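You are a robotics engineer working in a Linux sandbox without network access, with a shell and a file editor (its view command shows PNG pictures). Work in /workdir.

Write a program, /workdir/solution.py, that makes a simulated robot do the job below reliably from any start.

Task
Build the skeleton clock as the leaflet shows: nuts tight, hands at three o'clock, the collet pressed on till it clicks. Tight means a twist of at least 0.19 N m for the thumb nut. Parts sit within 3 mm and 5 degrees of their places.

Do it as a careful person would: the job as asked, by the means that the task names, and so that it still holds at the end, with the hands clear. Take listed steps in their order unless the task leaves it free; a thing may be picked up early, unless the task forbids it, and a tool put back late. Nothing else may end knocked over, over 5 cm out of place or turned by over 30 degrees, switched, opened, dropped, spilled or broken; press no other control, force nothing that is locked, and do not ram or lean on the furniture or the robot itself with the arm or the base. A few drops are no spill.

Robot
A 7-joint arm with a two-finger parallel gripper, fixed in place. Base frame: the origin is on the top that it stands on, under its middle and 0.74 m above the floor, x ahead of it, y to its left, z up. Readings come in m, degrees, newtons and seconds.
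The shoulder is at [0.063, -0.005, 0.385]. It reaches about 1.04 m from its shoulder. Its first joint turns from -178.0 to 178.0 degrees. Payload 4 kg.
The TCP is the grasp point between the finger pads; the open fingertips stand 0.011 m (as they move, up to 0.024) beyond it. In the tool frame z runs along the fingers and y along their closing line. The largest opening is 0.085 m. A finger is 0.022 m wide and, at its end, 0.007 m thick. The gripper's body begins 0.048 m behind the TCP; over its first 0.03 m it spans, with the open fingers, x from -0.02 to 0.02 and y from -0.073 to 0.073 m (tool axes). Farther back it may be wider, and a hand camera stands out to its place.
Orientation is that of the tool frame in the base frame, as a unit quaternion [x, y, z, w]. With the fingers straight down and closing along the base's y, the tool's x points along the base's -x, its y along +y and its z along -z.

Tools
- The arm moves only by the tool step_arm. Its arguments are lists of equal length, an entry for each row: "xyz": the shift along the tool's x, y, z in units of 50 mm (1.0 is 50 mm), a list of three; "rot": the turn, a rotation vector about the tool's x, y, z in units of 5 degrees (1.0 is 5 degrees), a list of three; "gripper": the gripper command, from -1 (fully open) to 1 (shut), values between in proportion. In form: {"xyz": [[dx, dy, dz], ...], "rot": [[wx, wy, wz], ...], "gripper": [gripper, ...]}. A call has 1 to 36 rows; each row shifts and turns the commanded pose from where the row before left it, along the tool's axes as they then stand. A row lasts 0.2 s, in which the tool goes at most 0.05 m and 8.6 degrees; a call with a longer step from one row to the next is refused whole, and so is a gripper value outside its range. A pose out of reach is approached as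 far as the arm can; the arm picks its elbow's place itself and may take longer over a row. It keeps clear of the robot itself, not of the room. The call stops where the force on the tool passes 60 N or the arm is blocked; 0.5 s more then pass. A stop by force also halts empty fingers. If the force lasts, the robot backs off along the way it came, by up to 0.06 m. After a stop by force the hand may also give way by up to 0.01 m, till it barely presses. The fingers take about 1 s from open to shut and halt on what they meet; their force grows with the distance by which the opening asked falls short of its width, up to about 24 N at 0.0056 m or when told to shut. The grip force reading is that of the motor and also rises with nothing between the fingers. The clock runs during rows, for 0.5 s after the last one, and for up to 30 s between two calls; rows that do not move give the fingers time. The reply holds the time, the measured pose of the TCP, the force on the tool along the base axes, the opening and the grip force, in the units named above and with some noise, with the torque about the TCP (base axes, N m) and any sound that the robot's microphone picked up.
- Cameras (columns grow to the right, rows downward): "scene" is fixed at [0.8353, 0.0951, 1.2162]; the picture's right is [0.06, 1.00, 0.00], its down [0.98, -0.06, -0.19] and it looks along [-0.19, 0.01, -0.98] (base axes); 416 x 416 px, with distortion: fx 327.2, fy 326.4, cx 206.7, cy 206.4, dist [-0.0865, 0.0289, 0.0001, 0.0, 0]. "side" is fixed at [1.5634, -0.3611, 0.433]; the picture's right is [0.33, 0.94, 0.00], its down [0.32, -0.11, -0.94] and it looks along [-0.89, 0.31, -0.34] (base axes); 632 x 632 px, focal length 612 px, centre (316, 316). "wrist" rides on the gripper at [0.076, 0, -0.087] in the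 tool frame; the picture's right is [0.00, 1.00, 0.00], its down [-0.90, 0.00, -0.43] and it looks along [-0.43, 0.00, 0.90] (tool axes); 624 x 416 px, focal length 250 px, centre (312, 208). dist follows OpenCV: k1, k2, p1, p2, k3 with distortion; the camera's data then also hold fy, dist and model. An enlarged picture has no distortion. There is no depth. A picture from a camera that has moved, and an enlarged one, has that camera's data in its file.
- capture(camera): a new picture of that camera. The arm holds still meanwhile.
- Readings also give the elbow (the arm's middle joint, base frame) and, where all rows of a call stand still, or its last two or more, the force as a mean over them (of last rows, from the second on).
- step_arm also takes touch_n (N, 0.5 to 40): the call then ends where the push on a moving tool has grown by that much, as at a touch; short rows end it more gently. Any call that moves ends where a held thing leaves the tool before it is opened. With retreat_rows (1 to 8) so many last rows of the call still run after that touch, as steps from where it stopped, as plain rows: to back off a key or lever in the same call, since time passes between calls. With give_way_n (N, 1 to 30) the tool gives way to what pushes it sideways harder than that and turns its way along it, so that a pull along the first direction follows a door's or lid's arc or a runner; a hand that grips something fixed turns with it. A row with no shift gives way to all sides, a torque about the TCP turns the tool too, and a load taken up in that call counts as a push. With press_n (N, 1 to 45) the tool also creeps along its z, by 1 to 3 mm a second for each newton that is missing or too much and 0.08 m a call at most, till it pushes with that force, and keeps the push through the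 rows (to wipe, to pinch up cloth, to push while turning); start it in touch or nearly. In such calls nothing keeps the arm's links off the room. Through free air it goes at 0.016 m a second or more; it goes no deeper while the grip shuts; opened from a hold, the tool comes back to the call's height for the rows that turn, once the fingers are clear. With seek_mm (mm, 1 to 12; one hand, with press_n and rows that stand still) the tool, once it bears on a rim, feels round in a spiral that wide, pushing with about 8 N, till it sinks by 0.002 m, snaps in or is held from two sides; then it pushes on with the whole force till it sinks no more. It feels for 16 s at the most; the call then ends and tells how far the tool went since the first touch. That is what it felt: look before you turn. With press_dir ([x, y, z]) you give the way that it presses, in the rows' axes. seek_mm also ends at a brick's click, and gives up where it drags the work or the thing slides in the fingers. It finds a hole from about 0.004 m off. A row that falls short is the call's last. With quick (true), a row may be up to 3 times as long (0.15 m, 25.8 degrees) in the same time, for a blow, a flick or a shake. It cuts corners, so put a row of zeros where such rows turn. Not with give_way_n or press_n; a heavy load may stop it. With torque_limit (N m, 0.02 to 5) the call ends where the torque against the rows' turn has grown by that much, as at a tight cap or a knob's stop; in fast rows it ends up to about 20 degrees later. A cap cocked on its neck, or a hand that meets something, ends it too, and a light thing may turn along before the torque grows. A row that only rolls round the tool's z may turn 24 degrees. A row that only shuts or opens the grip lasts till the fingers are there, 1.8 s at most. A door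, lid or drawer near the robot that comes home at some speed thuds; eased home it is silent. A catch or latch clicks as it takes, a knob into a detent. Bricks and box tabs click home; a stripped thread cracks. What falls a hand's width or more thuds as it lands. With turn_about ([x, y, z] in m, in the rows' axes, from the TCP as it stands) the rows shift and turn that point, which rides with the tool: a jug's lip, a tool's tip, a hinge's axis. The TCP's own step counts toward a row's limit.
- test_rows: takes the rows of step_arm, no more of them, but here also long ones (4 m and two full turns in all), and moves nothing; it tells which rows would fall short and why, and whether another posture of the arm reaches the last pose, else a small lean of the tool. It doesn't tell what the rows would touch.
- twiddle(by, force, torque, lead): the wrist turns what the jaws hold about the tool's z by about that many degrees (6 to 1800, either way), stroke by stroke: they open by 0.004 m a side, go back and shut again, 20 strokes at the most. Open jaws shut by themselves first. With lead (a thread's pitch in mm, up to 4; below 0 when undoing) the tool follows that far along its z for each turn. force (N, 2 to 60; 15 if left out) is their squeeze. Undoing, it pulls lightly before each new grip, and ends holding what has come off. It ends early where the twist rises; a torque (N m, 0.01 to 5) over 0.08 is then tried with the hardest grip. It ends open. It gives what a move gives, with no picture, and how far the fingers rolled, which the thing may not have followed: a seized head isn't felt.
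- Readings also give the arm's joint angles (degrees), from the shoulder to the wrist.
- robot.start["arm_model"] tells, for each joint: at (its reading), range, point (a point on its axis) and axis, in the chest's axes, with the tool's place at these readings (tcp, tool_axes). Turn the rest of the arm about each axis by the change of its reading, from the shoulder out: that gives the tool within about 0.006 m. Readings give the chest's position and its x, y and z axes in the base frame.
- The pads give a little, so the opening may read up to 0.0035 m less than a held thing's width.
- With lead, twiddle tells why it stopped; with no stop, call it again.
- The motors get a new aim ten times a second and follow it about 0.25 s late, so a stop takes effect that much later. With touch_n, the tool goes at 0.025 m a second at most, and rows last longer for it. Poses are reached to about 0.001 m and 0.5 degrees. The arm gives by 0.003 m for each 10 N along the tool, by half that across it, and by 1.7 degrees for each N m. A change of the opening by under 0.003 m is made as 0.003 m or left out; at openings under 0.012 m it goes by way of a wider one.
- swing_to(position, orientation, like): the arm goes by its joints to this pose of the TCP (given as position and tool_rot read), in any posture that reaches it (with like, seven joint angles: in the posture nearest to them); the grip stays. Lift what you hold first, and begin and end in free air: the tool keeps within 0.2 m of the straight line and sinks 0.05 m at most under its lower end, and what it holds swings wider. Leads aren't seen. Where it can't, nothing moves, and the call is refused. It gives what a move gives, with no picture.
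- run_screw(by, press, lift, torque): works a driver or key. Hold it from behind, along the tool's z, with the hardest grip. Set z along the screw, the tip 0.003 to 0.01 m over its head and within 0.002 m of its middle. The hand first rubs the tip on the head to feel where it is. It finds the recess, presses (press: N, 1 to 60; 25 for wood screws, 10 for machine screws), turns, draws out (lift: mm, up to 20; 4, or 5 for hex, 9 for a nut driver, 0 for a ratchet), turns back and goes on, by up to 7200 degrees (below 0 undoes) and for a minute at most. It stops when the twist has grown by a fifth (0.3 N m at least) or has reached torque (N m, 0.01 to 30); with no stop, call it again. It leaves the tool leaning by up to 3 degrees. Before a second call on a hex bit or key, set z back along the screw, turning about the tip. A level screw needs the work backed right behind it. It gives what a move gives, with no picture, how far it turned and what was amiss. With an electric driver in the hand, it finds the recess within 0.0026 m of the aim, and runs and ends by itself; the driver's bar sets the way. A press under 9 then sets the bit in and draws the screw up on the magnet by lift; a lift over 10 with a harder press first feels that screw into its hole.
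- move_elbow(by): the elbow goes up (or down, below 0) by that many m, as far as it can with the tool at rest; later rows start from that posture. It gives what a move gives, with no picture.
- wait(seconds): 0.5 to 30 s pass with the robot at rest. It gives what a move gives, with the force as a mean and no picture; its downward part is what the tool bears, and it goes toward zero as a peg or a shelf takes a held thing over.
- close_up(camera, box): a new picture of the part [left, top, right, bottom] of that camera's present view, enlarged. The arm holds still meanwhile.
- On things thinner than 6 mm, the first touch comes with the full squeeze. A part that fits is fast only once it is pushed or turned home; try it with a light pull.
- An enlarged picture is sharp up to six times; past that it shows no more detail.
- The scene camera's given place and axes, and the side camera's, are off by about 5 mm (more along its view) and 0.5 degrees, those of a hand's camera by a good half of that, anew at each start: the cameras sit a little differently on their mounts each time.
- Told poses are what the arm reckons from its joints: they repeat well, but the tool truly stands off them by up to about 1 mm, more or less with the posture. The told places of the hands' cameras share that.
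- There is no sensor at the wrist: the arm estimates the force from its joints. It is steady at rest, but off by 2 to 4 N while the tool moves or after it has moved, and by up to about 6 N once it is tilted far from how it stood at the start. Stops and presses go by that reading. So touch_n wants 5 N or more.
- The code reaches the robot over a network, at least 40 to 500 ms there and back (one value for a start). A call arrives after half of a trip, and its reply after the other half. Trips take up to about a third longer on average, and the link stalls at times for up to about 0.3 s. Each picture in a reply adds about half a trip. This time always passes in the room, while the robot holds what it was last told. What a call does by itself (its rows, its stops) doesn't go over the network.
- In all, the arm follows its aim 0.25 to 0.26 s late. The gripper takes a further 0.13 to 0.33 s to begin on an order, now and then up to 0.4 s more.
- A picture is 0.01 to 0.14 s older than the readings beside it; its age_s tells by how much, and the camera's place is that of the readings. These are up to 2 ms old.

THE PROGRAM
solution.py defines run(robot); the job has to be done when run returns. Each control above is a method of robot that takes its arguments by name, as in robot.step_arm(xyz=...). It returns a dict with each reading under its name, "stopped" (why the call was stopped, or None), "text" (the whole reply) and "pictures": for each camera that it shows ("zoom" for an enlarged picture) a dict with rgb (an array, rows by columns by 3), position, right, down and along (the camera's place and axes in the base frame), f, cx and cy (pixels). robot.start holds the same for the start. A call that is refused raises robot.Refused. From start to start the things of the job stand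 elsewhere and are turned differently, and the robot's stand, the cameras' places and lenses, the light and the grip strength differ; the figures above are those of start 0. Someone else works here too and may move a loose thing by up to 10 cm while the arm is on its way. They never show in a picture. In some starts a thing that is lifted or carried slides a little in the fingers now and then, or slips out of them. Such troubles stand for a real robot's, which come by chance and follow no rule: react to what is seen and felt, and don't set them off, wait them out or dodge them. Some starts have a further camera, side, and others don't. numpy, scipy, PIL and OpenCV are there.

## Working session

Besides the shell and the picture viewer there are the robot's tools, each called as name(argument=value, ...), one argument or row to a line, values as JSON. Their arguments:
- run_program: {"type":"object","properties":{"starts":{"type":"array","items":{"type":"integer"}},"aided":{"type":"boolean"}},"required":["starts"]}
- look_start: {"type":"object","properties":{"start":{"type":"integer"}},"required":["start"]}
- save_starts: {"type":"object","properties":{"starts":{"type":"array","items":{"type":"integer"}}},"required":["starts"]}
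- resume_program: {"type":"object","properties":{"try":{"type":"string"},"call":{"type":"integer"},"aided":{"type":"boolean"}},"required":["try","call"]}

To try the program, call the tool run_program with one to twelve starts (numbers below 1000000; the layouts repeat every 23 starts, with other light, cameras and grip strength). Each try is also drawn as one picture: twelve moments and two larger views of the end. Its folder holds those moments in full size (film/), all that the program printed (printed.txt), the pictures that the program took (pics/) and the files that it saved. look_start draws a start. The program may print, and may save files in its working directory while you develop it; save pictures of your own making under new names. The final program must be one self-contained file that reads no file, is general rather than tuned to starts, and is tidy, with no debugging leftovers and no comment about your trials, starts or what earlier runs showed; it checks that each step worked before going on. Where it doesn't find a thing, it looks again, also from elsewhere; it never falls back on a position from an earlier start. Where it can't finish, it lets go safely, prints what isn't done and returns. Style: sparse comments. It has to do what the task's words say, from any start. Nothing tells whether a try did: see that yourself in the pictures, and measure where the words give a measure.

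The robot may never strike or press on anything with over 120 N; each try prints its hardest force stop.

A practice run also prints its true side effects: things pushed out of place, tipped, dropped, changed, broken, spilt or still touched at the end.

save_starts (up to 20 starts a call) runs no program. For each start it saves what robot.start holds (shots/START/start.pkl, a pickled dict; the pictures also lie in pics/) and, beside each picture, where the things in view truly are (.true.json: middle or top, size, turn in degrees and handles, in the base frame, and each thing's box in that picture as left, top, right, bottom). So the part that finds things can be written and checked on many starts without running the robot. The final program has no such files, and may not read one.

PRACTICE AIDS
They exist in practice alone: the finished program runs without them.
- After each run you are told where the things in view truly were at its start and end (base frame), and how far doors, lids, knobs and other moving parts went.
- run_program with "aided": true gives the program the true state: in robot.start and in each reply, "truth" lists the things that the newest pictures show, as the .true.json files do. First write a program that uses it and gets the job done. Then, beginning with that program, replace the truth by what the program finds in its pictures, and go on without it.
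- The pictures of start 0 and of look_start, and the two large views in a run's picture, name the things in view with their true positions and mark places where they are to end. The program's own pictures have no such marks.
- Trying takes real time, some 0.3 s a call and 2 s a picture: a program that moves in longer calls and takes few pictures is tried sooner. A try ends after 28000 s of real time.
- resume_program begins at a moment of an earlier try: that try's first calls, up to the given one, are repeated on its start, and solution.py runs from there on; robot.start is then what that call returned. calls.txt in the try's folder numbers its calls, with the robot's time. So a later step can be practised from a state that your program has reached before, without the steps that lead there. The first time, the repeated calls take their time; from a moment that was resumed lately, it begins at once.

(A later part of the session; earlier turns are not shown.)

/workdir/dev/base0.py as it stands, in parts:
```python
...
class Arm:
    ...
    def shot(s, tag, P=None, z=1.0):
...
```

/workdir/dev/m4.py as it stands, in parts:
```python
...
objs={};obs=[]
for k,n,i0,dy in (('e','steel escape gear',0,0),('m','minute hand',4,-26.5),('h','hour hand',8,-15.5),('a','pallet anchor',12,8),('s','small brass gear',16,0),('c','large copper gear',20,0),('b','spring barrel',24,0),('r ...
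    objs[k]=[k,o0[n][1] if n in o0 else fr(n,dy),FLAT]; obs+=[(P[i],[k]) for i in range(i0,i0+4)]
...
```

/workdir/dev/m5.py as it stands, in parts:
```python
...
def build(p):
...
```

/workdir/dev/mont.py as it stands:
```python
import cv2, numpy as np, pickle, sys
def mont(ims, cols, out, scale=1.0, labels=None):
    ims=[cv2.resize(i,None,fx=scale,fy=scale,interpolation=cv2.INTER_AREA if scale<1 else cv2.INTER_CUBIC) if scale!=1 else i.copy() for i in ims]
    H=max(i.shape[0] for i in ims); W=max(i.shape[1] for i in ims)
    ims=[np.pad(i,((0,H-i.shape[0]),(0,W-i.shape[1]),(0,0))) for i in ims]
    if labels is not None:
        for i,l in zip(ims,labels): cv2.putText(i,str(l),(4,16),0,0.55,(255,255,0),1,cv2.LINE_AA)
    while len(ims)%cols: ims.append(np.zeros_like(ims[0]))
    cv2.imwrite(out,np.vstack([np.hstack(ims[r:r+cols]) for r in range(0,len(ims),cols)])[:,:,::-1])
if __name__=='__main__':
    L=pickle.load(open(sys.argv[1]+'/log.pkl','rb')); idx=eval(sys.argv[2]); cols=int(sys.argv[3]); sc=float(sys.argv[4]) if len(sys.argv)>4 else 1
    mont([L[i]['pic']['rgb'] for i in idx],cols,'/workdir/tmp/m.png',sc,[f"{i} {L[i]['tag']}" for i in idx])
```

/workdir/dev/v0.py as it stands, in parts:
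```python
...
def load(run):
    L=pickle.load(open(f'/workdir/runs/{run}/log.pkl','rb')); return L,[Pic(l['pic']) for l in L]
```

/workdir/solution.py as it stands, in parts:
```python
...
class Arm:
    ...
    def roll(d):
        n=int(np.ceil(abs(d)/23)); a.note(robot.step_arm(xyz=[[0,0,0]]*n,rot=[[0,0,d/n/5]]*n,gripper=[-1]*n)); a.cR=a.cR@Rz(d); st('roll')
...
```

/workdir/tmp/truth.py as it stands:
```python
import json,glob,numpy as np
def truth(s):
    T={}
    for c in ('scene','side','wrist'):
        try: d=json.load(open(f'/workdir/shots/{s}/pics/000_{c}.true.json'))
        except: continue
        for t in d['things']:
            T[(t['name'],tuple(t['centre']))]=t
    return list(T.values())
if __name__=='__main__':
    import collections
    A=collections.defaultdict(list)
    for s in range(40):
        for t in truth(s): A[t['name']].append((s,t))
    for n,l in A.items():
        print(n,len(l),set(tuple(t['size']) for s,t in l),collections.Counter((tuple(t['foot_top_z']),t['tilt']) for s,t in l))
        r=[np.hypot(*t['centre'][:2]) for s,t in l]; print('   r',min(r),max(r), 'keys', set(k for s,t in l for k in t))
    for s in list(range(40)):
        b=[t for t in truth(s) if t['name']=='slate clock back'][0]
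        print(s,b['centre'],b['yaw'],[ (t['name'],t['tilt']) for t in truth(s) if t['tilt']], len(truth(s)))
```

View /workdir/tmp/m.png

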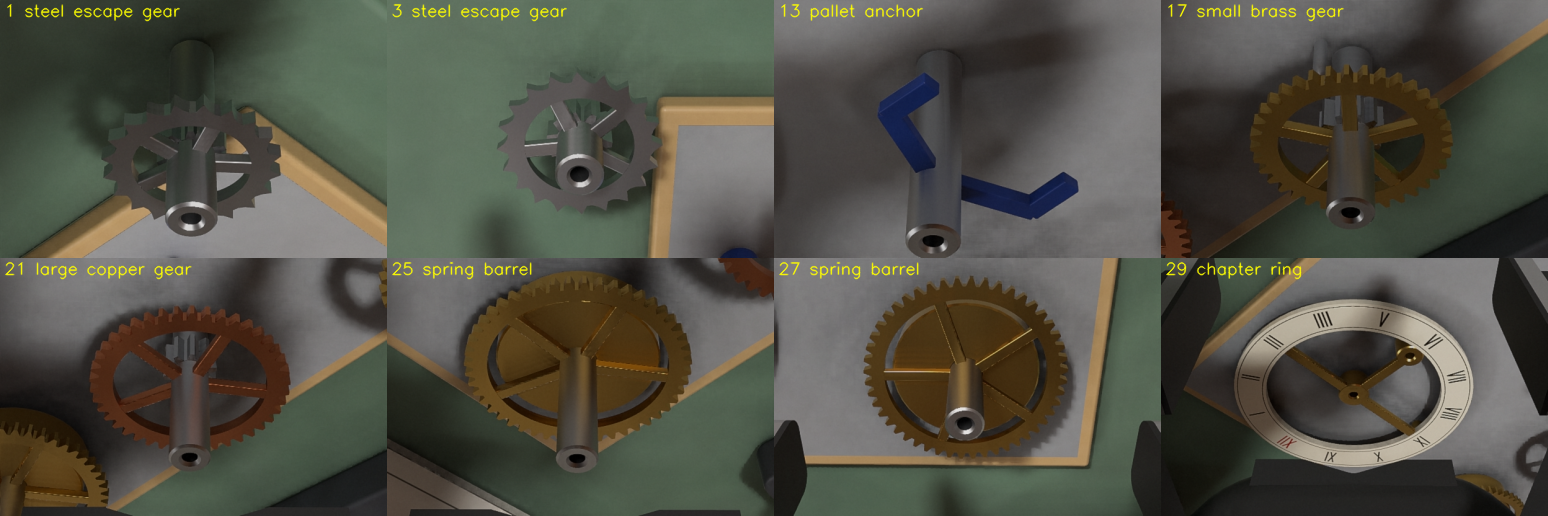

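```bash
mkdir -p /workdir/src; cd /workdir/src; cat > a_shapes.py <<'E'
"""Builds the skeleton clock. Lengths are in mm, angles in degrees, poses are 4x4 matrices."""
from functools import cached_property, lru_cache

import cv2
import numpy as np
from scipy.spatial.transform import Rotation

cv2.setNumThreads(1)
inv, norm = np.linalg.inv, np.linalg.norm
UP = np.array([0.0, 0.0, 1.0])


# ---------------------------------------------------------------- poses

def at(x=0.0, y=0.0, z=0.0):
    T = np.eye(4)
    T[:3, 3] = x, y, z
    return T


def frame(R, p=(0, 0, 0)):
    T = at(*p)
    T[:3, :3] = R
    return T


def hinge(i, j, angle):
    T, c, s = np.eye(4), np.cos(np.radians(angle)), np.sin(np.radians(angle))
    T[i, i], T[i, j], T[j, i], T[j, j] = c, -s, s, c
    return T


def rx(angle):
    return hinge(1, 2, angle)


def ry(angle):
    return hinge(2, 0, angle)


def rz(angle):
    return hinge(0, 1, angle)


def rotor(vector):
    return frame(Rotation.from_rotvec(vector, degrees=True).as_matrix())


def rotvec(T):
    return Rotation.from_matrix(T[:3, :3]).as_rotvec(degrees=True)


def carry(T, points):
    return np.asarray(points) @ T[:3, :3].T + T[:3, 3]


def wrap(angle, period=360):
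    return (angle + period / 2) % period - period / 2


def bearing(v):
    return np.degrees(np.arctan2(v[1], v[0]))


def lean(T):
    return np.degrees(np.arccos(np.clip(T[2, 2], -1, 1)))


def yaw(T):
    return bearing((T[0, 0] + T[1, 1], T[1, 0] - T[0, 1]))


def levelled(T):
    return at(*T[:3, 3]) @ rz(yaw(T))


def spaced(a, b, gap, least=1):
    n = max(least, round(norm(np.subtract(b, a)) / gap))
    return a + np.outer((np.arange(n) + 0.5) / n, np.subtract(b, a))


def circle(n):
    angles = (np.arange(n) + 0.5) * 2 * np.pi / n
    return np.c_[np.cos(angles), np.sin(angles), np.zeros(n)]


# ---------------------------------------------------------------- shapes

class Shape:
    """A body of turned and extruded pieces: its edges, its bulk and points on its skin.

    grain is the size of a pixel at which it is searched for, tint weighs log(r, g, b) so that
    its tinted pieces stand out, and period is the turn about z after which it looks the same.
    """
    SKIN = 0.12

    def __init__(self, grain=1.0, tint=None, period=360, pitch=None):
        self.grain, self.tint, self.period, self.pitch = grain, tint, period, pitch or 1.5 * grain
        self.edges, self.walls, self.cloud = np.zeros((0, 7)), np.zeros((0, 5)), np.zeros((0, 4))
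        self.tubes, self.blocks = np.zeros((0, 6)), []

    def add_edges(self, points, tangents, rough=0):
        rows = np.c_[points, np.broadcast_to(tangents, points.shape), np.full(len(points), rough)]
        self.edges = np.r_[self.edges, rows]

    def add_skin(self, points, tinted):
        self.cloud = np.r_[self.cloud, np.c_[points, np.full(len(points), tinted)]]

    def lathe(self, profile, centre=(0, 0), bore=0.0, tinted=True, teeth=0.0):
        """Adds a turned piece; the profile lists (r, z) from its foot round the outside to its top."""
        e, widest = self.SKIN, max(r for r, z in profile)
        for r, z in profile:
            if r:
                ring = circle(max(12, round(2 * np.pi * r / self.pitch)))
                self.add_edges(ring * r + (*centre, z), np.cross(UP, ring), teeth * (r == widest))
        for (r0, z0), (r1, z1) in zip(profile, profile[1:]):
            for r, z in np.r_[[(r1, z1)], spaced((r0, z0), (r1, z1), 1.5 * self.grain)]:
                self.add_skin(circle(max(4, round(4 * r / self.grain))) * r + (*centre, z), tinted)
            if z1 - z0 > 1:
                self.tubes = np.r_[self.tubes, [(*centre, bore and bore + e, min(r0, r1) - e, z0 + e, z1 - e)]]
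                if not teeth:
                    rows = [(*centre, z, r, (r1 - r0) / (z1 - z0)) for r, z in spaced((r0, z0), (r1, z1), self.pitch / 2)]
                    self.walls = np.r_[self.walls, rows[len(rows) > 8::1 + (len(rows) > 8)]]
        return self

    def block(self, outline, z0, z1):
        """Adds the bulk of a convex outline that runs anticlockwise."""
        sides = np.roll(outline, -1, 0) - outline
        out = np.c_[sides[:, 1], -sides[:, 0]] / norm(sides, axis=1)[:, None]
        normals = np.r_[np.c_[out, np.zeros(len(out))], [UP, -UP]]
        self.blocks.append((normals, np.r_[(out * outline).sum(1), z1, -z0] - self.SKIN))
        return normals[:-2, :2], (out * outline).sum(1)

    def slab(self, outline, z0, z1, tinted=True, seams=()):
        outline = np.array(outline, float)
        normals, offsets = self.block(outline, z0, z1)
        gap = 1.5 * self.grain
        for i, (a, b) in enumerate(zip(outline, np.roll(outline, -1, 0))):
            for z in (z0, z1):
                self.add_skin(np.r_[[(*a, z)], spaced((*a, z), (*b, z), gap)], tinted)
                if i not in seams:
                    self.add_edges(spaced((*a, z), (*b, z), self.pitch), (*(b - a) / norm(b - a), 0))
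        grid = np.mgrid[tuple(slice(a, b, gap) for a, b in zip(outline.min(0), outline.max(0)))].reshape(2, -1).T
        grid = grid[(grid @ normals.T < offsets).all(1)]
        self.add_skin(np.c_[grid, np.full(len(grid), z1)], tinted)
        return self

    def bar(self, a, b, half, z0, z1, tinted=True, seams=(1, 3)):
        a, b = np.array(a, float), np.array(b, float)
        side = np.array([b[1] - a[1], a[0] - b[0]]) * half / norm(b - a)
        return self.slab([a + side, b + side, b - side, a - side], z0, z1, tinted, seams)

    def finish(self):
        """Drops the edges that are buried where two pieces join."""
        P, e = self.edges[:, :3], 3 * self.SKIN
        x, y, inner, outer, z0, z1 = self.tubes.T
        r = np.hypot(P[:, :1] - x, P[:, 1:2] - y)
        level = (P[:, 2:] > z0 - e) & (P[:, 2:] < z1 + e)
        joined = (level & (r > inner + e) & (r < outer - e) & (r > 0.8 * outer)).any(1)
        for normals, offsets in self.blocks:
            slack = P @ normals.T - offsets
            joined |= (slack[:, :-2] < -e).all(1) & (slack[:, -2:] < e).all(1) & ~self.in_bore(r, level)
        self.edges = self.edges[~joined]
        low, high = self.cloud[:, :3].min(0), self.cloud[:, :3].max(0)
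        self.middle = (low + high) / 2
        self.radius = norm(self.cloud[:, :3] - self.middle, axis=1).max()
        return self

    def in_bore(self, r, level):
        return (level & (self.tubes[:, 2] > 0) & (r < self.tubes[:, 2] + 1.2)).any(1)

    def outline(self, eye, grain=0.0):
        """The points and tangents of the edges and silhouettes that show from eye."""
        x, y, z, r, slope = self.walls.T
        cosine = (r + slope * (eye[2] - z)) / np.hypot(eye[0] - x, eye[1] - y)
        spread, toward = np.arccos(np.clip(cosine, -1, 1)), np.arctan2(eye[1] - y, eye[0] - x)
        keep = np.tile(np.abs(cosine) < 0.97, 2)
        angle = np.r_[toward + spread, toward - spread][keep]
        x, y, z, r, slope = np.tile(self.walls, (2, 1))[keep].T
        rim = np.c_[x + r * np.cos(angle), y + r * np.sin(angle), z]
        along = np.cross(np.c_[np.cos(angle), np.sin(angle), -slope], rim - eye)
        edges = self.edges[self.edges[:, 6] <= grain]
        points = np.r_[edges[:, :3], rim]
        tangents = np.r_[edges[:, 3:6], along / norm(along, axis=1)[:, None]]
        shown = ~self.hides(points, eye)
        return points[shown], tangents[shown]

    def hides(self, P, eye):
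        D = eye - P + 1e-9
        x, y, inner, outer, z0, z1 = self.tubes.T
        qx, qy, dx, dy = P[:, :1] - x, P[:, 1:2] - y, D[:, :1], D[:, 1:2]
        a, b, c = dx * dx + dy * dy, qx * dx + qy * dy, qx * qx + qy * qy
        root = np.sqrt(np.maximum(b * b - a * (c - outer ** 2), 0))
        t0, t1 = (z0 - P[:, 2:]) / D[:, 2:], (z1 - P[:, 2:]) / D[:, 2:]
        lo = np.maximum(np.maximum(np.minimum(t0, t1), 0), (-b - root) / a)
        hi = np.minimum(np.minimum(np.maximum(t0, t1), 1), (-b + root) / a)
        hidden = ((lo < hi) & (np.maximum((a * lo + 2 * b) * lo, (a * hi + 2 * b) * hi) + c > inner ** 2)).any(1)
        for normals, offsets in self.blocks:
            rate = normals @ D.T + 1e-12
            t = (offsets[:, None] - normals @ P.T) / rate
            hidden |= np.where(rate < 0, t, 0).max(0, initial=0) < np.where(rate > 0, t, 1).min(0, initial=1)
        return hidden


# ---------------------------------------------------------------- the kit

BRASS, BLUE, GREY = (1.0, 0, -1.0), (-1.0, 0, 1.0), (2.0, -4.0, 2.0)
DARK, WHITE = (-0.55,) * 3, (0.8,) * 3
STUDS = [(-58, 90), (58, 90), (-58, -80), (58, -80)]
CENTRE, BARREL, THIRD, ESCAPE, ANCHOR, POST = (0, 0), (0, -44), (23.8, 30.6), (0, 54.8), (0, 90), (0, 140)
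SLATE_TOP, PLATE_TOP, TRAY_TOP = 16.0, 68.0, 9.0


def sleeve(r, height, mouth=3.1, bevel=0.6):
    return [(mouth, 0), (r - bevel, 0), (r, bevel), (r, height - bevel), (r - bevel, height), (mouth, height)]


def washer(inner, outer, z0, z1):
    return [(inner, z0), (outer, z0), (outer, z1), (inner, z1)]


def slate_shape():
    s = Shape(3.0, DARK, pitch=3.0)
    right = [(75.5, -99), (75.5, 112), (40, 158.8), (18, 172.5)]
    s.slab(right + [(-x, y) for x, y in right[::-1]], 0, 15.6)
    for spot in STUDS:
        s.lathe([(2.8, 16), (2.8, 67.5)], spot, tinted=False)
        s.lathe([(2.95, 67.5), (2.95, 78), (2, 79)], spot, tinted=False)
    for spot, top in ((CENTRE, 108), (BARREL, 77), (THIRD, 71), (ESCAPE, 71), (ANCHOR, 71), (POST, 68)):
        s.lathe([(1.95, 16), (1.95, top - 1.7), (1, top)], spot, tinted=False)
    return s.lathe([(7.3, 16), (7.3, 34), (0, 34)], POST, tinted=False).finish()


def gear_shape(inner, outer, z, tint, drum=False):
    s = Shape(1.0, tint, period=72).lathe(sleeve(6, 47), bore=2.3, tinted=False)
    s.lathe(washer(inner, outer + 0.7, z, z + 3), bore=inner, teeth=0.7)
    for angle in range(0, 360, 72):
        s.bar(*carry(rz(angle), [(6, 0, 0), (inner, 0, 0)])[:, :2], 1.8, z, z + 3)
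    if drum:
        s.lathe(washer(0, 27, 2, 13))
    return s.finish()


def anchor_shape():
    s = Shape(1.0, BLUE).lathe(sleeve(6, 47), bore=2.3, tinted=False)
    for side in (-1, 1):
        s.bar((side * 5, -2), (side * 22.7, -9), 2.47, 30.5, 33.5)
        s.bar((side * 22.7, -7), (side * 17, -21), 2.3, 30.5, 33.5, seams=(3,))
    return s.finish()


def hand_shape(root, wide, half, tip):
    s = Shape(0.9, BLUE).lathe(sleeve(7, 10), bore=2.3).bar((0, 6.5), (0, root + 2), 1.8, 0, 1.5)
    return s.slab([(0, root), (half, wide), (0, tip), (-half, wide)], 0, 1.5).finish()


def ring_shape():
    s = Shape(1.8, WHITE, pitch=2.0).lathe(washer(50.7, 69, 7.4, 10.5), bore=50.7)
    s.lathe(sleeve(9, 10.2), bore=2.3, tinted=False).lathe(sleeve(7.5, 10.2), BARREL, 2.3, tinted=False)
    for a, b in (((8.5, 0), (50.7, 0)), ((-8.5, 0), (-50.7, 0)), ((0, -8.5), (0, -37))):
        s.bar(a, b, 3, 7.5, 9.5, tinted=False)
    return s.finish()


def plate_shape():
    s = Shape(2.0, BRASS, pitch=2.0)
    for spot in STUDS:
        s.lathe(washer(4.1, 9.2, 0, 4), spot, 3.4)
    for spot in (CENTRE, BARREL, THIRD, ESCAPE, ANCHOR):
        s.lathe(washer(3.3, 8.8, 0, 4), spot, 2.6)
    a, b, c, d = STUDS
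    for ends in ((a, b), (c, d), (a, c), (b, d), ((0, -80), ANCHOR), ((0, 30.6), (58, 30.6))):
        s.bar(*ends, 5.8, 0, 4)
    return s.finish()


def pillar_shape():
    half = [(4.2, 0), (7.8, 0), (7.8, 3), (6.3, 6), (6.3, 21.5), (7.8, 24)]
    return Shape(0.9, BRASS, period=0).lathe(half + [(r, 48 - z) for r, z in half[-2::-1]], bore=3.35).finish()


def nut_shape():
    s = Shape(0.9, BRASS, period=0).lathe(washer(6.7, 12.4, 2.5, 11.4), bore=3.1)
    return s.lathe(sleeve(6.7, 12, 4.2), bore=3.1).finish()


def bell_shape():
    dome = [(24, 0), (25.7, 0.5), (25.4, 5), (23.5, 10.5), (19.5, 15), (13, 18.5), (7, 20)]
    s = Shape(1.0, None, period=0).lathe(dome)
    s.edges = s.edges[s.edges[:, 2] < 1]
    return s.lathe([(7, 20), (7, 27.4), (6.35, 28), (3.25, 28)], bore=2.3).finish()


def collet_shape():
    return Shape(0.7, BRASS, period=0).lathe([(3.1, 0), (7, 0), (7, 9), (6.2, 11.4), (0, 13)]).finish()


def tray_shape():
    s = Shape(4.0, GREY, period=180)
    return s.slab([(137, -160), (137, 160), (-137, 160), (-137, -160)], 0, TRAY_TOP).finish()


def leaflet_shape():
    s = Shape(6.0, WHITE)
    corners = carry(rx(60), [(-214, 0, 0), (214, 0, 0), (214, 304, 0), (-214, 304, 0)])
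    for a, b in zip(corners, np.roll(corners, -1, 0)):
        s.add_edges(spaced(a, b, s.pitch), (b - a) / norm(b - a))
    for start in np.linspace(corners[0], corners[3], 36):
        s.add_skin(np.linspace(start, start + (428, 0, 0), 50), True)
    return s.finish()


SHAPES = {
    'slate': slate_shape(), 'leaflet': leaflet_shape(), 'tray': tray_shape(),
    'plate': plate_shape(), 'ring': ring_shape(),
    'barrel': gear_shape(29.5, 35, 15.5, BRASS, drum=True), 'copper gear': gear_shape(24.5, 30, 20.5, BRASS),
    'brass gear': gear_shape(19.5, 25, 25.5, BRASS), 'escape gear': gear_shape(14.5, 20, 30.5, None),
    'anchor': anchor_shape(), 'bell': bell_shape(),
    'hour hand': hand_shape(20.9, 27, 6.5, 38), 'minute hand': hand_shape(42.8, 48.9, 3.9, 60),
    'pillar': pillar_shape(), 'nut': nut_shape(), 'collet': collet_shape(),
}
E
cat > b_vision.py <<'E'


# ---------------------------------------------------------------- seeing

class Picture:
    """A picture with its camera; blockers are the (shape, pose) pairs known to stand in view."""

    def __init__(self, rgb, f, centre, T, blockers=()):
        self.rgb, self.f, self.centre, self.T, self.blockers = rgb, f, np.array(centre, float), T, list(blockers)

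    @classmethod
    def taken(cls, shot):
        u, _, v = np.linalg.svd(np.array([shot['right'], shot['down'], shot['along']]).T)
        T = frame(u @ v, 1000 * np.array(shot['position']))
        return cls(shot['rgb'], shot['f'], (shot['cx'] - 0.5, shot['cy'] - 0.5), T)

    def project(self, points):
        q = (np.asarray(points) - self.T[:3, 3]) @ self.T[:3, :3]
        return q[..., :2] / np.maximum(q[..., 2:], 1) * self.f + self.centre

    def depth(self, points):
        return (np.asarray(points) - self.T[:3, 3]) @ self.T[:3, 2]

    def meet(self, uv, point, normal=UP):
        """Where a pixel's ray meets the plane through point."""
        ray = self.T[:3, :3] @ (*(uv - self.centre) / self.f, 1)
        return self.T[:3, 3] + ray * ((point - self.T[:3, 3]) @ normal) / (ray @ normal)

    def shows(self, uv, rim=3):
        return ((uv >= rim) & (uv < np.array(self.rgb.shape[1::-1]) - rim - 1)).all(-1)

    def scaled(self, point, grain):
        """The picture shrunk so that a pixel is about grain wide at point."""
        k = min(0, round(3 * np.log2(max(self.depth(point), 30) / self.f / grain)))
        if k not in self.sizes:
            size = np.array(self.rgb.shape[1::-1])
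            scale = 2 ** (k / 3)
            rgb = cv2.resize(self.rgb[:size[1], :size[0]], None, fx=scale, fy=scale, interpolation=cv2.INTER_AREA)
            self.sizes[k] = Picture(rgb, self.f * scale, (self.centre + 0.5) * scale - 0.5, self.T)
        self.sizes[k].T, self.sizes[k].blockers = self.T, self.blockers
        return self.sizes[k]

    @cached_property
    def sizes(self):
        return {}

    @cached_property
    def tone(self):
        """Colours with the shadows lifted and the hues weighed up."""
        tone = cv2.GaussianBlur(16 * np.sqrt(self.rgb + np.float32(10)), (0, 0), 0.8)
        return (1.22 * tone - 0.64 * tone.mean(2, keepdims=True)).astype(np.float32)

    @cached_property
    def field(self):
        """The doubled direction of the edge at each pixel, of length 1 where it is plain."""
        gx, gy = cv2.Sobel(self.tone, -1, 1, 0, scale=1 / 8), cv2.Sobel(self.tone, -1, 0, 1, scale=1 / 8)
        xx, yy, xy = (gx * gx).sum(2), (gy * gy).sum(2), (gx * gy).sum(2)
        return cv2.GaussianBlur(np.dstack([xx - yy, 2 * xy]) / (xx + yy + 9)[..., None], (0, 0), 0.9)

    def tinted(self, tint):
        if tint not in self.sizes:
            self.sizes[tint] = np.log(self.rgb + np.float32(8)) @ np.float32(tint)
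        return self.sizes[tint]

    def outline(self, shape, T):
        """The shape's visible edge points, with their pixels and their normals in the picture."""
        eye = self.T[:3, 3]
        points, tangents = shape.outline(carry(inv(T), eye), self.depth(T[:3, 3]) / self.f)
        points = carry(T, points)
        uv = self.project(points)
        step = self.project(points + 0.1 * tangents @ T[:3, :3].T) - uv
        length = norm(step, axis=1)
        keep = self.shows(uv) & (length * self.depth(points) > 0.025 * self.f)
        for other, where in self.blockers:
            if other is not shape or not np.allclose(where, T, atol=8):
                keep[keep] = ~other.hides(carry(inv(where), points[keep]), carry(inv(where), eye))
        return points[keep], uv[keep], step[keep, ::-1] * (-1, 1) / length[keep, None]

    def nearest_edges(self, uv, normals, spread):
        """For each point, the distance along its normal to the likeliest edge, and a weight."""
        reach = np.arange(-int(3 * spread) - 3, int(3 * spread) + 4)
        line = uv[:, None] + reach[:, None] * normals[:, None]
        aside = normals[:, None, ::-1] * (1, -1)
        profile = sum(cv2.remap(self.tone, np.float32(line + k * aside), None, cv2.INTER_LINEAR,
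                                borderMode=cv2.BORDER_REPLICATE) for k in (-1.5, 0, 1.5)) / 3
        slope = norm(profile[:, 2:] - profile[:, :-2], axis=2) / 2
        a, b, c = slope[:, :-2], slope[:, 1:-1], slope[:, 2:]
        peak = (b >= a) & (b > c)
        offset = reach[2:-2] + peak * 0.5 * (a - c) / np.minimum(a - 2 * b + c, -1e-6)
        weight = peak * b * b / (b * b + 4) * np.exp(-0.5 * (offset / spread) ** 2)
        best = np.arange(len(uv)), weight.argmax(1)
        return offset[best], weight[best]

    def stencil(self, points, corner=(0, 0), size=None):
        """The pixels that these skin points cover, in a window of the picture."""
        mask = np.zeros(size or self.rgb.shape[:2], np.uint8)
        u, v = np.round(self.project(points) - corner).astype(int).T
        inside = (u >= 0) & (v >= 0) & (u < mask.shape[1]) & (v < mask.shape[0])
        mask[v[inside], u[inside]] = 1
        return cv2.morphologyEx(mask, cv2.MORPH_CLOSE, np.ones((3, 3), np.uint8))


def window(image, corner, size):
    (u, v), (h, w) = corner, size
    return image[np.clip(np.arange(v, v + h), 0, len(image) - 1)][:, np.clip(np.arange(u, u + w), 0, image.shape[1] - 1)]


def likeness(view, shape, T, slide):
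    """How well the picture shows the shape at T, for each shift of up to slide pixels."""
    points, uv, normals = view.outline(shape, T)
    if len(points) < 20:
        return np.zeros((2 * slide + 1, 2 * slide + 1))
    corner = np.floor(uv.min(0)).astype(int) - 5
    size = tuple(np.ceil(uv.max(0) - corner).astype(int)[::-1] + 6)
    area = corner - slide, np.add(size, 2 * slide)
    pattern = np.zeros((*size, 2), np.float32)
    u, v = np.round(uv - corner).astype(int).T
    np.add.at(pattern, (v, u), np.c_[normals[:, 0] ** 2 - normals[:, 1] ** 2, 2 * normals.prod(1)] / len(u))
    edges = cv2.matchTemplate(window(view.field, *area), pattern, cv2.TM_CCORR)
    if shape.tint is None:
        return 1.3 * edges
    inside = view.stencil(carry(T, shape.cloud[shape.cloud[:, 3] > 0, :3]), corner, size)
    halo = cv2.dilate(inside, np.ones((9, 9), np.uint8)) - cv2.dilate(inside, np.ones((3, 3), np.uint8))
    pattern = np.float32(inside / max(inside.sum(), 1) - halo / max(halo.sum(), 1))
    contrast = cv2.matchTemplate(window(view.tinted(shape.tint), *area), pattern, cv2.TM_CCORR)
    return edges + 0.35 * np.tanh(1.3 * contrast)


def search(picture, shape, poses, reach, normal=UP, coarse=1.0):
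    """Slides each pose up to reach across the plane with that normal; gives (score, pose), best first."""
    found = []
    for T in poses:
        middle = carry(T, shape.middle)
        view = picture.scaled(middle, shape.grain * coarse)
        slide = int(reach * view.f / max(view.depth(middle), 30)) + 1
        scores = likeness(view, shape, T, slide)
        v, u = np.unravel_index(scores.argmax(), scores.shape)
        moved = view.meet(view.project(middle) + (u - slide, v - slide), middle, normal)
        found.append((float(scores[v, u]), at(*moved - middle) @ T))
    return sorted(found, key=lambda pair: -pair[0])


def rate(pictures, shape, T):
    views = [picture.scaled(carry(T, shape.middle), shape.grain * 0.6) for picture in pictures]
    return float(np.mean([likeness(view, shape, T, 0).max() for view in views]))


def freedom(shifts, turns, T=np.eye(4)):
    """The motions that a fit may make, by their likely sizes along and about the axes of T."""
    return np.kron(np.eye(2), T[:3, :3]) * np.r_[shifts, np.radians(turns)]


FLAT = freedom((10, 10, 0.01), (0.001, 0.001, 8))
UPRIGHT = freedom((10, 10, 6), (0.05, 0.05, 8))
LOOSE = freedom((10, 10, 8), (15, 15, 15))


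def fit(pictures, shape, T, free, stages=(1, 0.5, 0.25), mount=None):
    """Draws the shape's edges onto those in the pictures. With mount, the freedom of the
    camera on its mount, the pictures' cameras are corrected too."""
    basis = np.zeros((12, 12))
    basis[:6, :6], basis[6:, 6:] = free, 0 if mount is None else mount
    total = np.zeros(12)
    for stage in stages:
        for spread in (2.0, 1.4, 1.0, 1.0):
            middle = carry(T, shape.middle)
            H, b = np.eye(12), -total
            for picture in pictures:
                view = picture.scaled(middle, shape.grain * stage)
                points, uv, normals = view.outline(shape, T)
                if len(points):
                    offset, weight = view.nearest_edges(uv, normals, spread)
                    R, eye = view.T[:3, :3], view.T[:3, 3]
                    g = np.c_[normals * view.f, -(normals * (uv - view.centre)).sum(1)] @ R.T / view.depth(points)[:, None]
                    J = np.c_[g, np.cross(points - middle, g), -g @ R, -np.cross(points - eye, g) @ R] @ basis
                    weight = weight / (3 * spread ** 2)
                    H, b = H + J.T @ (J * weight[:, None]), b + J.T @ (weight * offset)
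            x = np.linalg.solve(H, b)
            total, step = total + x, basis @ x
            T = at(*middle + step[:3]) @ rotor(np.degrees(step[3:6])) @ at(*-middle) @ T
            if mount is not None:
                for picture in pictures:
                    picture.T = picture.T @ at(*step[6:9]) @ rotor(np.degrees(step[9:]))
    return T


def spins(shape, step):
    return np.arange(0, shape.period, step) if shape.period else [0]


def standing(shape, spot, coarse=1.0):
    """Upright poses at every turn that looks different, with the middle over spot."""
    step = np.degrees(2.5 * shape.grain * coarse / shape.radius)
    return [at(*spot) @ rz(a) @ at(*-shape.middle * (1, 1, 0)) for a in spins(shape, step)]


def tumbled(shape, spot):
    """Poses in every attitude, resting at spot."""
    poses = []
    for tilt in range(15, 181, 15):
        for heading in np.linspace(0, 360, max(1, round(26 * np.sin(np.radians(tilt)))), endpoint=False):
            for spin in spins(shape, 24):
                T = rz(heading) @ ry(tilt) @ rz(spin) @ at(*-shape.middle)
                poses.append(at(*spot - UP * carry(T, shape.cloud[::7, :3])[:, 2].min()) @ T)
    return poses
E
cat > /workdir/dev/lib.py <<'E'
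import glob as _g, pickle, sys, time, json
for _f in sorted(_g.glob('/workdir/src/[a-y]_*.py')): exec(compile(open(_f).read(),_f,'exec'))
sys.path[:0]=['/workdir/dev','/workdir/tmp']
from mont import mont
from truth import truth
np.set_printoptions(precision=2, suppress=True, linewidth=170)
KIND={'slate clock back':'slate','clock pillar':'pillar','spring barrel':'barrel','large copper gear':'copper gear','small brass gear':'brass gear','steel escape gear':'escape gear','pallet anchor':'anchor','pierced clock plate':'plate','clock bell':'bell','thumb nut':'nut','chapter ring':'ring','hour hand':'hour hand','minute hand':'minute hand'}
OFF={'slate':(0,38),'plate':(0,5),'anchor':(0,-8),'hour hand':(0,15.5),'minute hand':(0,26.5)}
def true_poses(s):
    out=[]
    for t in truth(s):
        k=KIND.get(t['name'],t['name']); o=OFF.get(k,(0,0))
        out.append((k,at(t['centre'][0]*1000,t['centre'][1]*1000,t['foot_top_z'][0]*1000)@rz(t['yaw'])@at(-o[0],-o[1]),t['tilt']))
    return out
def draw(pic,items,zoom=1,around=None,half=None,gamma=0.7):
    rgb=pic.rgb; c=np.zeros(2)
    if around is not None:
        h=int(half*pic.f/pic.depth(around)); c=np.round(pic.project(around)).astype(int)-h; rgb=window(rgb,c,(2*h,2*h)); zoom=zoom/(2*h)
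    im=cv2.resize(rgb,None,fx=zoom,fy=zoom,interpolation=cv2.INTER_CUBIC); im=(255*(im/255.)**gamma).astype(np.uint8)
    for sh,T in items:
        X,uv,n=pic.outline(sh,T)
        for p,q in zip((uv-c+.5)*zoom-.5,n):
            t=np.array([q[1],-q[0]])*1.0; cv2.line(im,tuple(((p-t)*16).astype(int)),tuple(((p+t)*16).astype(int)),(255,0,255),1,cv2.LINE_AA,4)
    return im
def oldlog(run):
    L=pickle.load(open(f'/workdir/runs/{run}/log.pkl','rb')); return L,[Picture.taken(l['pic']) for l in L]
E
cd /workdir; cat > dev/t1.py <<'E'
exec(open('/workdir/dev/lib.py').read())
for k,s in SHAPES.items(): print(k,len(s.edges),len(s.walls),len(s.cloud),len(s.tubes),round(s.radius),end='; ')
print()
ims=[];labs=[]
for run,st,cf,items in (('006_start0',0,'c006',[('escape gear',0),('minute hand',4),('hour hand',8),('anchor',12),('brass gear',16),('copper gear',20),('barrel',24),('ring',28)]),('007_start10',10,'c007',[('pillar',0),('nut',4),('bell',8),('collet',12)])):
    L,P=oldlog(run); cam=pickle.load(open(f'tmp/{cf}.pkl','rb')); cam=(cam[0] if not isinstance(cam,np.ndarray) else cam).copy(); cam[:3,3]*=1000
    for p in P: p.T=p.T@cam
    for k,i in items:
        sh=SHAPES[k]; t0=time.time(); pics=P[i:i+4]
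        spot=pics[0].meet(np.array([312.,208]),np.array([0,0,20.]))*(1,1,0)
        tp=[T for n,T,_ in true_poses(st) if n==k]; tp=min(tp,key=lambda T:norm(T[:2,3]-spot[:2])) if tp else at(*spot+(0,0,9))
        r=search(pics[3],sh,standing(sh,carry(tp,sh.middle*(1,1,0))),20)
        T=fit(pics,sh,r[0][1],UPRIGHT); T2=fit(pics,sh,T,LOOSE,(0.5,.25))
        print(f'{k:12s} search {r[0][0]:.2f} rate {rate(pics,sh,T):.2f} d',T[:3,3]-tp[:3,3],'dyaw %.1f'%wrap(yaw(T)-yaw(tp),sh.period or 360),'lean %.1f'%lean(T2),'t %.1f'%(time.time()-t0))
        ims.append(draw(pics[1],[(sh,T)],390,carry(T,sh.middle),sh.radius*1.1)); labs.append(k)
mont(ims,4,'tmp/m.png',1,labs)
E
python3 dev/t1.py
```

```text
slate 1006 229 2930 21 164; leaflet 164 0 1800 0 262; tray 396 0 2789 0 211; plate 1920 36 3014 9 112; ring 1222 11 3145 3 69; barrel 1216 37 6196 3 37; copper gear 826 30 2897 2 31; brass gear 682 30 2536 2 26; escape gear 538 30 2176 2 24; anchor 298 30 1374 1 27; bell 308 40 2355 6 29; hour hand 261 6 718 1 23; minute hand 317 6 782 1 34; pillar 336 48 1474 8 25; nut 336 14 1340 2 14; collet 140 19 778 3 10; 
escape gear  search 0.44 rate 0.55 d [-0.32 -0.42 -0.08] dyaw 0.3 lean 0.3 t 0.2
minute hand  search 1.08 rate 1.11 d [-0.59 -0.03 -0.07] dyaw -0.0 lean 0.5 t 0.4
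hour hand    search 1.03 rate 1.06 d [-1.32  0.35 -0.32] dyaw -0.1 lean 0.8 t 0.2
anchor       search 0.65 rate 0.67 d [-1.31 -0.17  0.01] dyaw 0.1 lean 0.2 t 0.3
brass gear   search 0.77 rate 0.80 d [-1.11  0.6  -0.13] dyaw 0.4 lean 0.0 t 0.2
copper gear  search 0.83 rate 0.84 d [-0.97  0.42  0.06] dyaw -0.0 lean 0.1 t 0.3
barrel       search 0.87 rate 0.84 d [-1.16  0.42 -1.64] dyaw -0.0 lean 0.1 t 0.3
ring         search 1.08 rate 1.12 d [-0.41 -0.48  0.17] dyaw -0.0 lean 0.2 t 0.6
pillar       search 0.85 rate 0.93 d [-0.38 -0.08  0.05] dyaw 47.0 lean 0.2 t 0.1
nut          search 0.80 rate 0.76 d [-0.64  0.3  -0.29] dyaw 133.0 lean 1.0 t 0.1
bell         search 0.62 rate 0.65 d [-0.26  0.08 -0.41] dyaw -47.0 lean 0.7 t 0.1
collet       search 0.94 rate 1.00 d [ 0.66 -2.55  0.43] dyaw 0.0 lean 0.1 t 0.1
```

View /workdir/tmp/m.png

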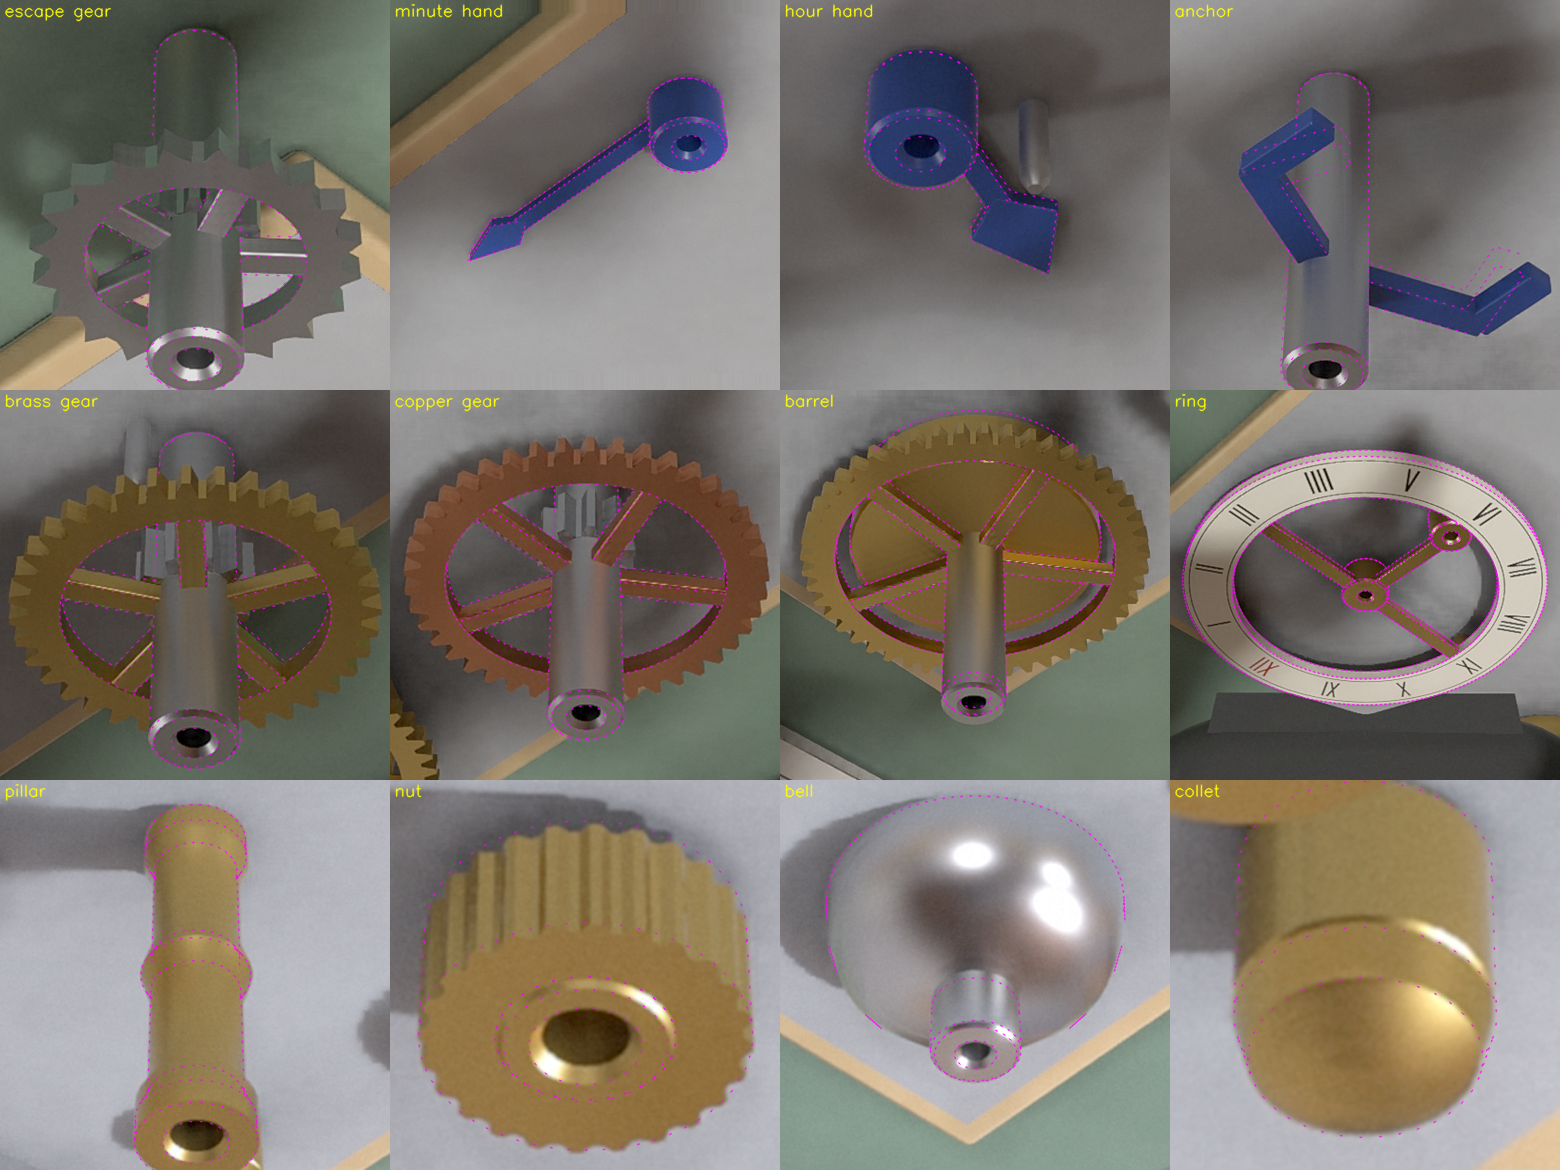

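```bash
cd /workdir; cat > dev/tune.py <<'E'
exec(open('/workdir/dev/lib.py').read())
def quality(pics,sh,T,grain,sp):
    tot=n=0
    for p in pics:
        v=p.scaled(carry(T,sh.middle),grain); X,uv,N=v.outline(sh,T)
        if len(X): o,w=v.nearest_edges(uv,N,sp); tot+=w.sum(); n+=len(w)
    return tot/n
def tune(build,par,groups,free,grain=0.25,steps=(0.8,0.4,0.2,0.1),refit=True):
    """groups: list of [pics,T]"""
    def q(par,sp,rf=False):
        sh=build(**par)
        if rf:
            for g in groups: g[1]=fit(g[0],sh,g[1],free,(grain/sh.grain,))
        return np.mean([quality(g[0],sh,g[1],grain,sp) for g in groups])
    for st in steps:
        sp=max(1.0,st/grain*0.7)
        for it in range(3):
            base=q(par,sp,refit); ch=False
            for k in par:
                a,b=q({**par,k:par[k]-st},sp),q({**par,k:par[k]+st},sp)
                if max(a,b)>base: par[k]=round(par[k]+(st if b>a else -st),2); base=max(a,b); ch=True
            if not ch: break
    print(par,'q %.3f'%base,'z',np.array([g[1][2,3] for g in groups]),flush=True); return build(**par)
def oldpics(run,cf):
    L,P=oldlog(run); cam=pickle.load(open(f'/workdir/tmp/{cf}.pkl','rb')); cam=(cam[0] if not isinstance(cam,np.ndarray) else cam).copy(); cam[:3,3]*=1000
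    for p in P: p.T=p.T@cam
    return P
E
cat > dev/t2.py <<'E'
exec(open('/workdir/dev/tune.py').read())
P6=oldpics('006_start0','c006'); P7=oldpics('007_start10','c007')
def start(k,st,pics,z=None):
    sh=SHAPES[k]; spot=pics[0].meet(np.array([312.,208]),np.array([0,0,20.]))*(1,1,0)
    tp=[T for n,T,_ in true_poses(st) if n==k]; tp=min(tp,key=lambda T:norm(T[:2,3]-spot[:2])) if tp else at(*spot+(0,0,9))
    r=search(pics[-1],sh,standing(sh,carry(tp,sh.middle*(1,1,0))),20); T=fit(pics,sh,r[0][1],FLAT); return [[pics,T]]
ims=[]
def show(sh,g,i=1): ims.append(draw(g[0][0][i],[(sh,g[0][1])],390,carry(g[0][1],sh.middle),sh.radius*1.1))
def anchor(x1=22.7,y1=-9,x2=21,y2=-21,h=2.47,h2=2.4):
    s = Shape(1.0, BLUE).lathe(sleeve(6, 47), bore=2.3, tinted=False)
    for side in (-1, 1):
        s.bar((side * 5, -2), (side * x1, y1), h, 30.5, 33.5)
        s.bar((side * x1, y1+2), (side * x2, y2), h2, 30.5, 33.5, seams=(3,))
    return s.finish()
g=start('anchor',0,P6[12:16]); show(tune(anchor,dict(x1=22.7,y1=-9,x2=22,y2=-21.5,h=2.47,h2=2.4),g,FLAT),g)
def barrel(z,inner,dr,d0,d1,h):
    s = Shape(1.0, BRASS, period=72).lathe(sleeve(6, 47), bore=2.3, tinted=False)
    s.lathe(washer(inner, 35.7, z, z + 3), bore=inner, teeth=0.7)
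    for angle in range(0, 360, 72): s.bar(*carry(rz(angle), [(6, 0, 0), (inner, 0, 0)])[:, :2], h, z, z + 3)
    return s.lathe(washer(0, dr, d0, d1)).finish()
g=start('barrel',0,P6[24:28]); show(tune(barrel,dict(z=14,inner=29.5,dr=27,d0=3,d1=11.5,h=1.8),g,FLAT),g)
def pillar(r,a,b,w,c,rb,m):
    half = [(m, 0), (r, 0), (r, a), (w, b), (w, c), (rb, 24)]
    return Shape(0.9, BRASS, period=0).lathe(half + [(r, 48 - z) for r, z in half[-2::-1]], bore=3.35).finish()
g=start('pillar',10,P7[0:4]); show(tune(pillar,dict(r=7.7,a=4,b=6,w=6.3,c=21.5,rb=7.8,m=4.2),g,FLAT,0.2,(0.4,.2,.1)),g)
def nut(r,z0,z1,rb,h,m):
    s = Shape(0.9, BRASS, period=0).lathe([(6.7,z0),(r,z0),(r,z1),(rb,z1)], bore=3.1)
    return s.lathe([(4.2,0),(6.7,0),(6.7,z0)],bore=3.1).lathe([(rb-.6,h),(m,h)]).finish()
g=start('nut',10,P7[4:8]); show(tune(nut,dict(r=12.3,z0=2.5,z1=11.4,rb=6.7,h=12,m=4.1),g,FLAT,0.2,(0.4,.2,.1)),g)
def collet(r,a,r2,b,h): return Shape(0.7, BRASS, period=0).lathe([(3.1, 0), (r, 0), (r, a), (r2, b), (r2/2, b+(h-b)*.75),(0,h)]).finish()
g=start('collet',10,P7[12:16]); show(tune(collet,dict(r=7,a=9,r2=6.2,b=11.4,h=13),g,FLAT,0.17,(0.4,.2,.1)),g)
def plate(ro,ra,m,ma,h,hc):
    s = Shape(2.0, BRASS, pitch=2.0)
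    for spot in STUDS: s.lathe(washer(m, ro, 0, 4), spot, 3.4)
    for spot in (CENTRE, BARREL, THIRD, ESCAPE, ANCHOR): s.lathe(washer(ma, ra, 0, 4), spot, 2.6)
    a, b, c, d = STUDS
    for ends in ((a, b), (c, d), (a, c), (b, d)): s.bar(*ends, h, 0, 4)
    for ends in (((0, -80), ANCHOR), ((0, 30.6), (58, 30.6))): s.bar(*ends, hc, 0, 4)
    return s.finish()
tp=[T for n,T,_ in true_poses(10) if n=='plate'][0]; g=[[P7[16:26],fit(P7[16:26],SHAPES['plate'],tp,FLAT)]]
sh=tune(plate,dict(ro=9.2,ra=8.8,m=4.1,ma=3.3,h=5.8,hc=5.8),g,FLAT,0.4,(0.4,.2,.1)); show(sh,g); show(sh,g,4)
tp=[T for n,T,_ in true_poses(0) if n=='slate'][0]; sh=SHAPES['slate']; g=[[P6[32:62],fit(P6[32:62],sh,tp,FLAT)]]; show(sh,g,5)
mont(ims,4,'tmp/m.png')
E
time python3 dev/t2.py
```

```text
{'x1': 22.7, 'y1': -8.7, 'x2': 22.4, 'y2': -21.6, 'h': 2.27, 'h2': 2.3} q 0.666 z [9.02]
{'z': 13.8, 'inner': 29.4, 'dr': 26.8, 'd0': 1.3, 'd1': 13.3, 'h': 1.7} q 0.695 z [9.02]
{'r': 7.9, 'a': 5.1, 'b': 5.3, 'w': 6.4, 'c': 19.8, 'rb': 7.9, 'm': 4.2} q 0.636 z [9.]
{'r': 12.4, 'z0': 3.0, 'z1': 11.1, 'rb': 6.7, 'h': 11.7, 'm': 4.1} q 0.574 z [8.97]
{'r': 6.9, 'a': 8.2, 'r2': 6.2, 'b': 11.3, 'h': 12.2} q 0.642 z [8.99]
{'ro': 9.0, 'ra': 8.5, 'm': 4.1, 'ma': 2.8, 'h': 5.6, 'hc': 6.0} q 0.747 z [20.93]
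real	0m13.210s
user	0m13.034s
sys	0m0.364s
```

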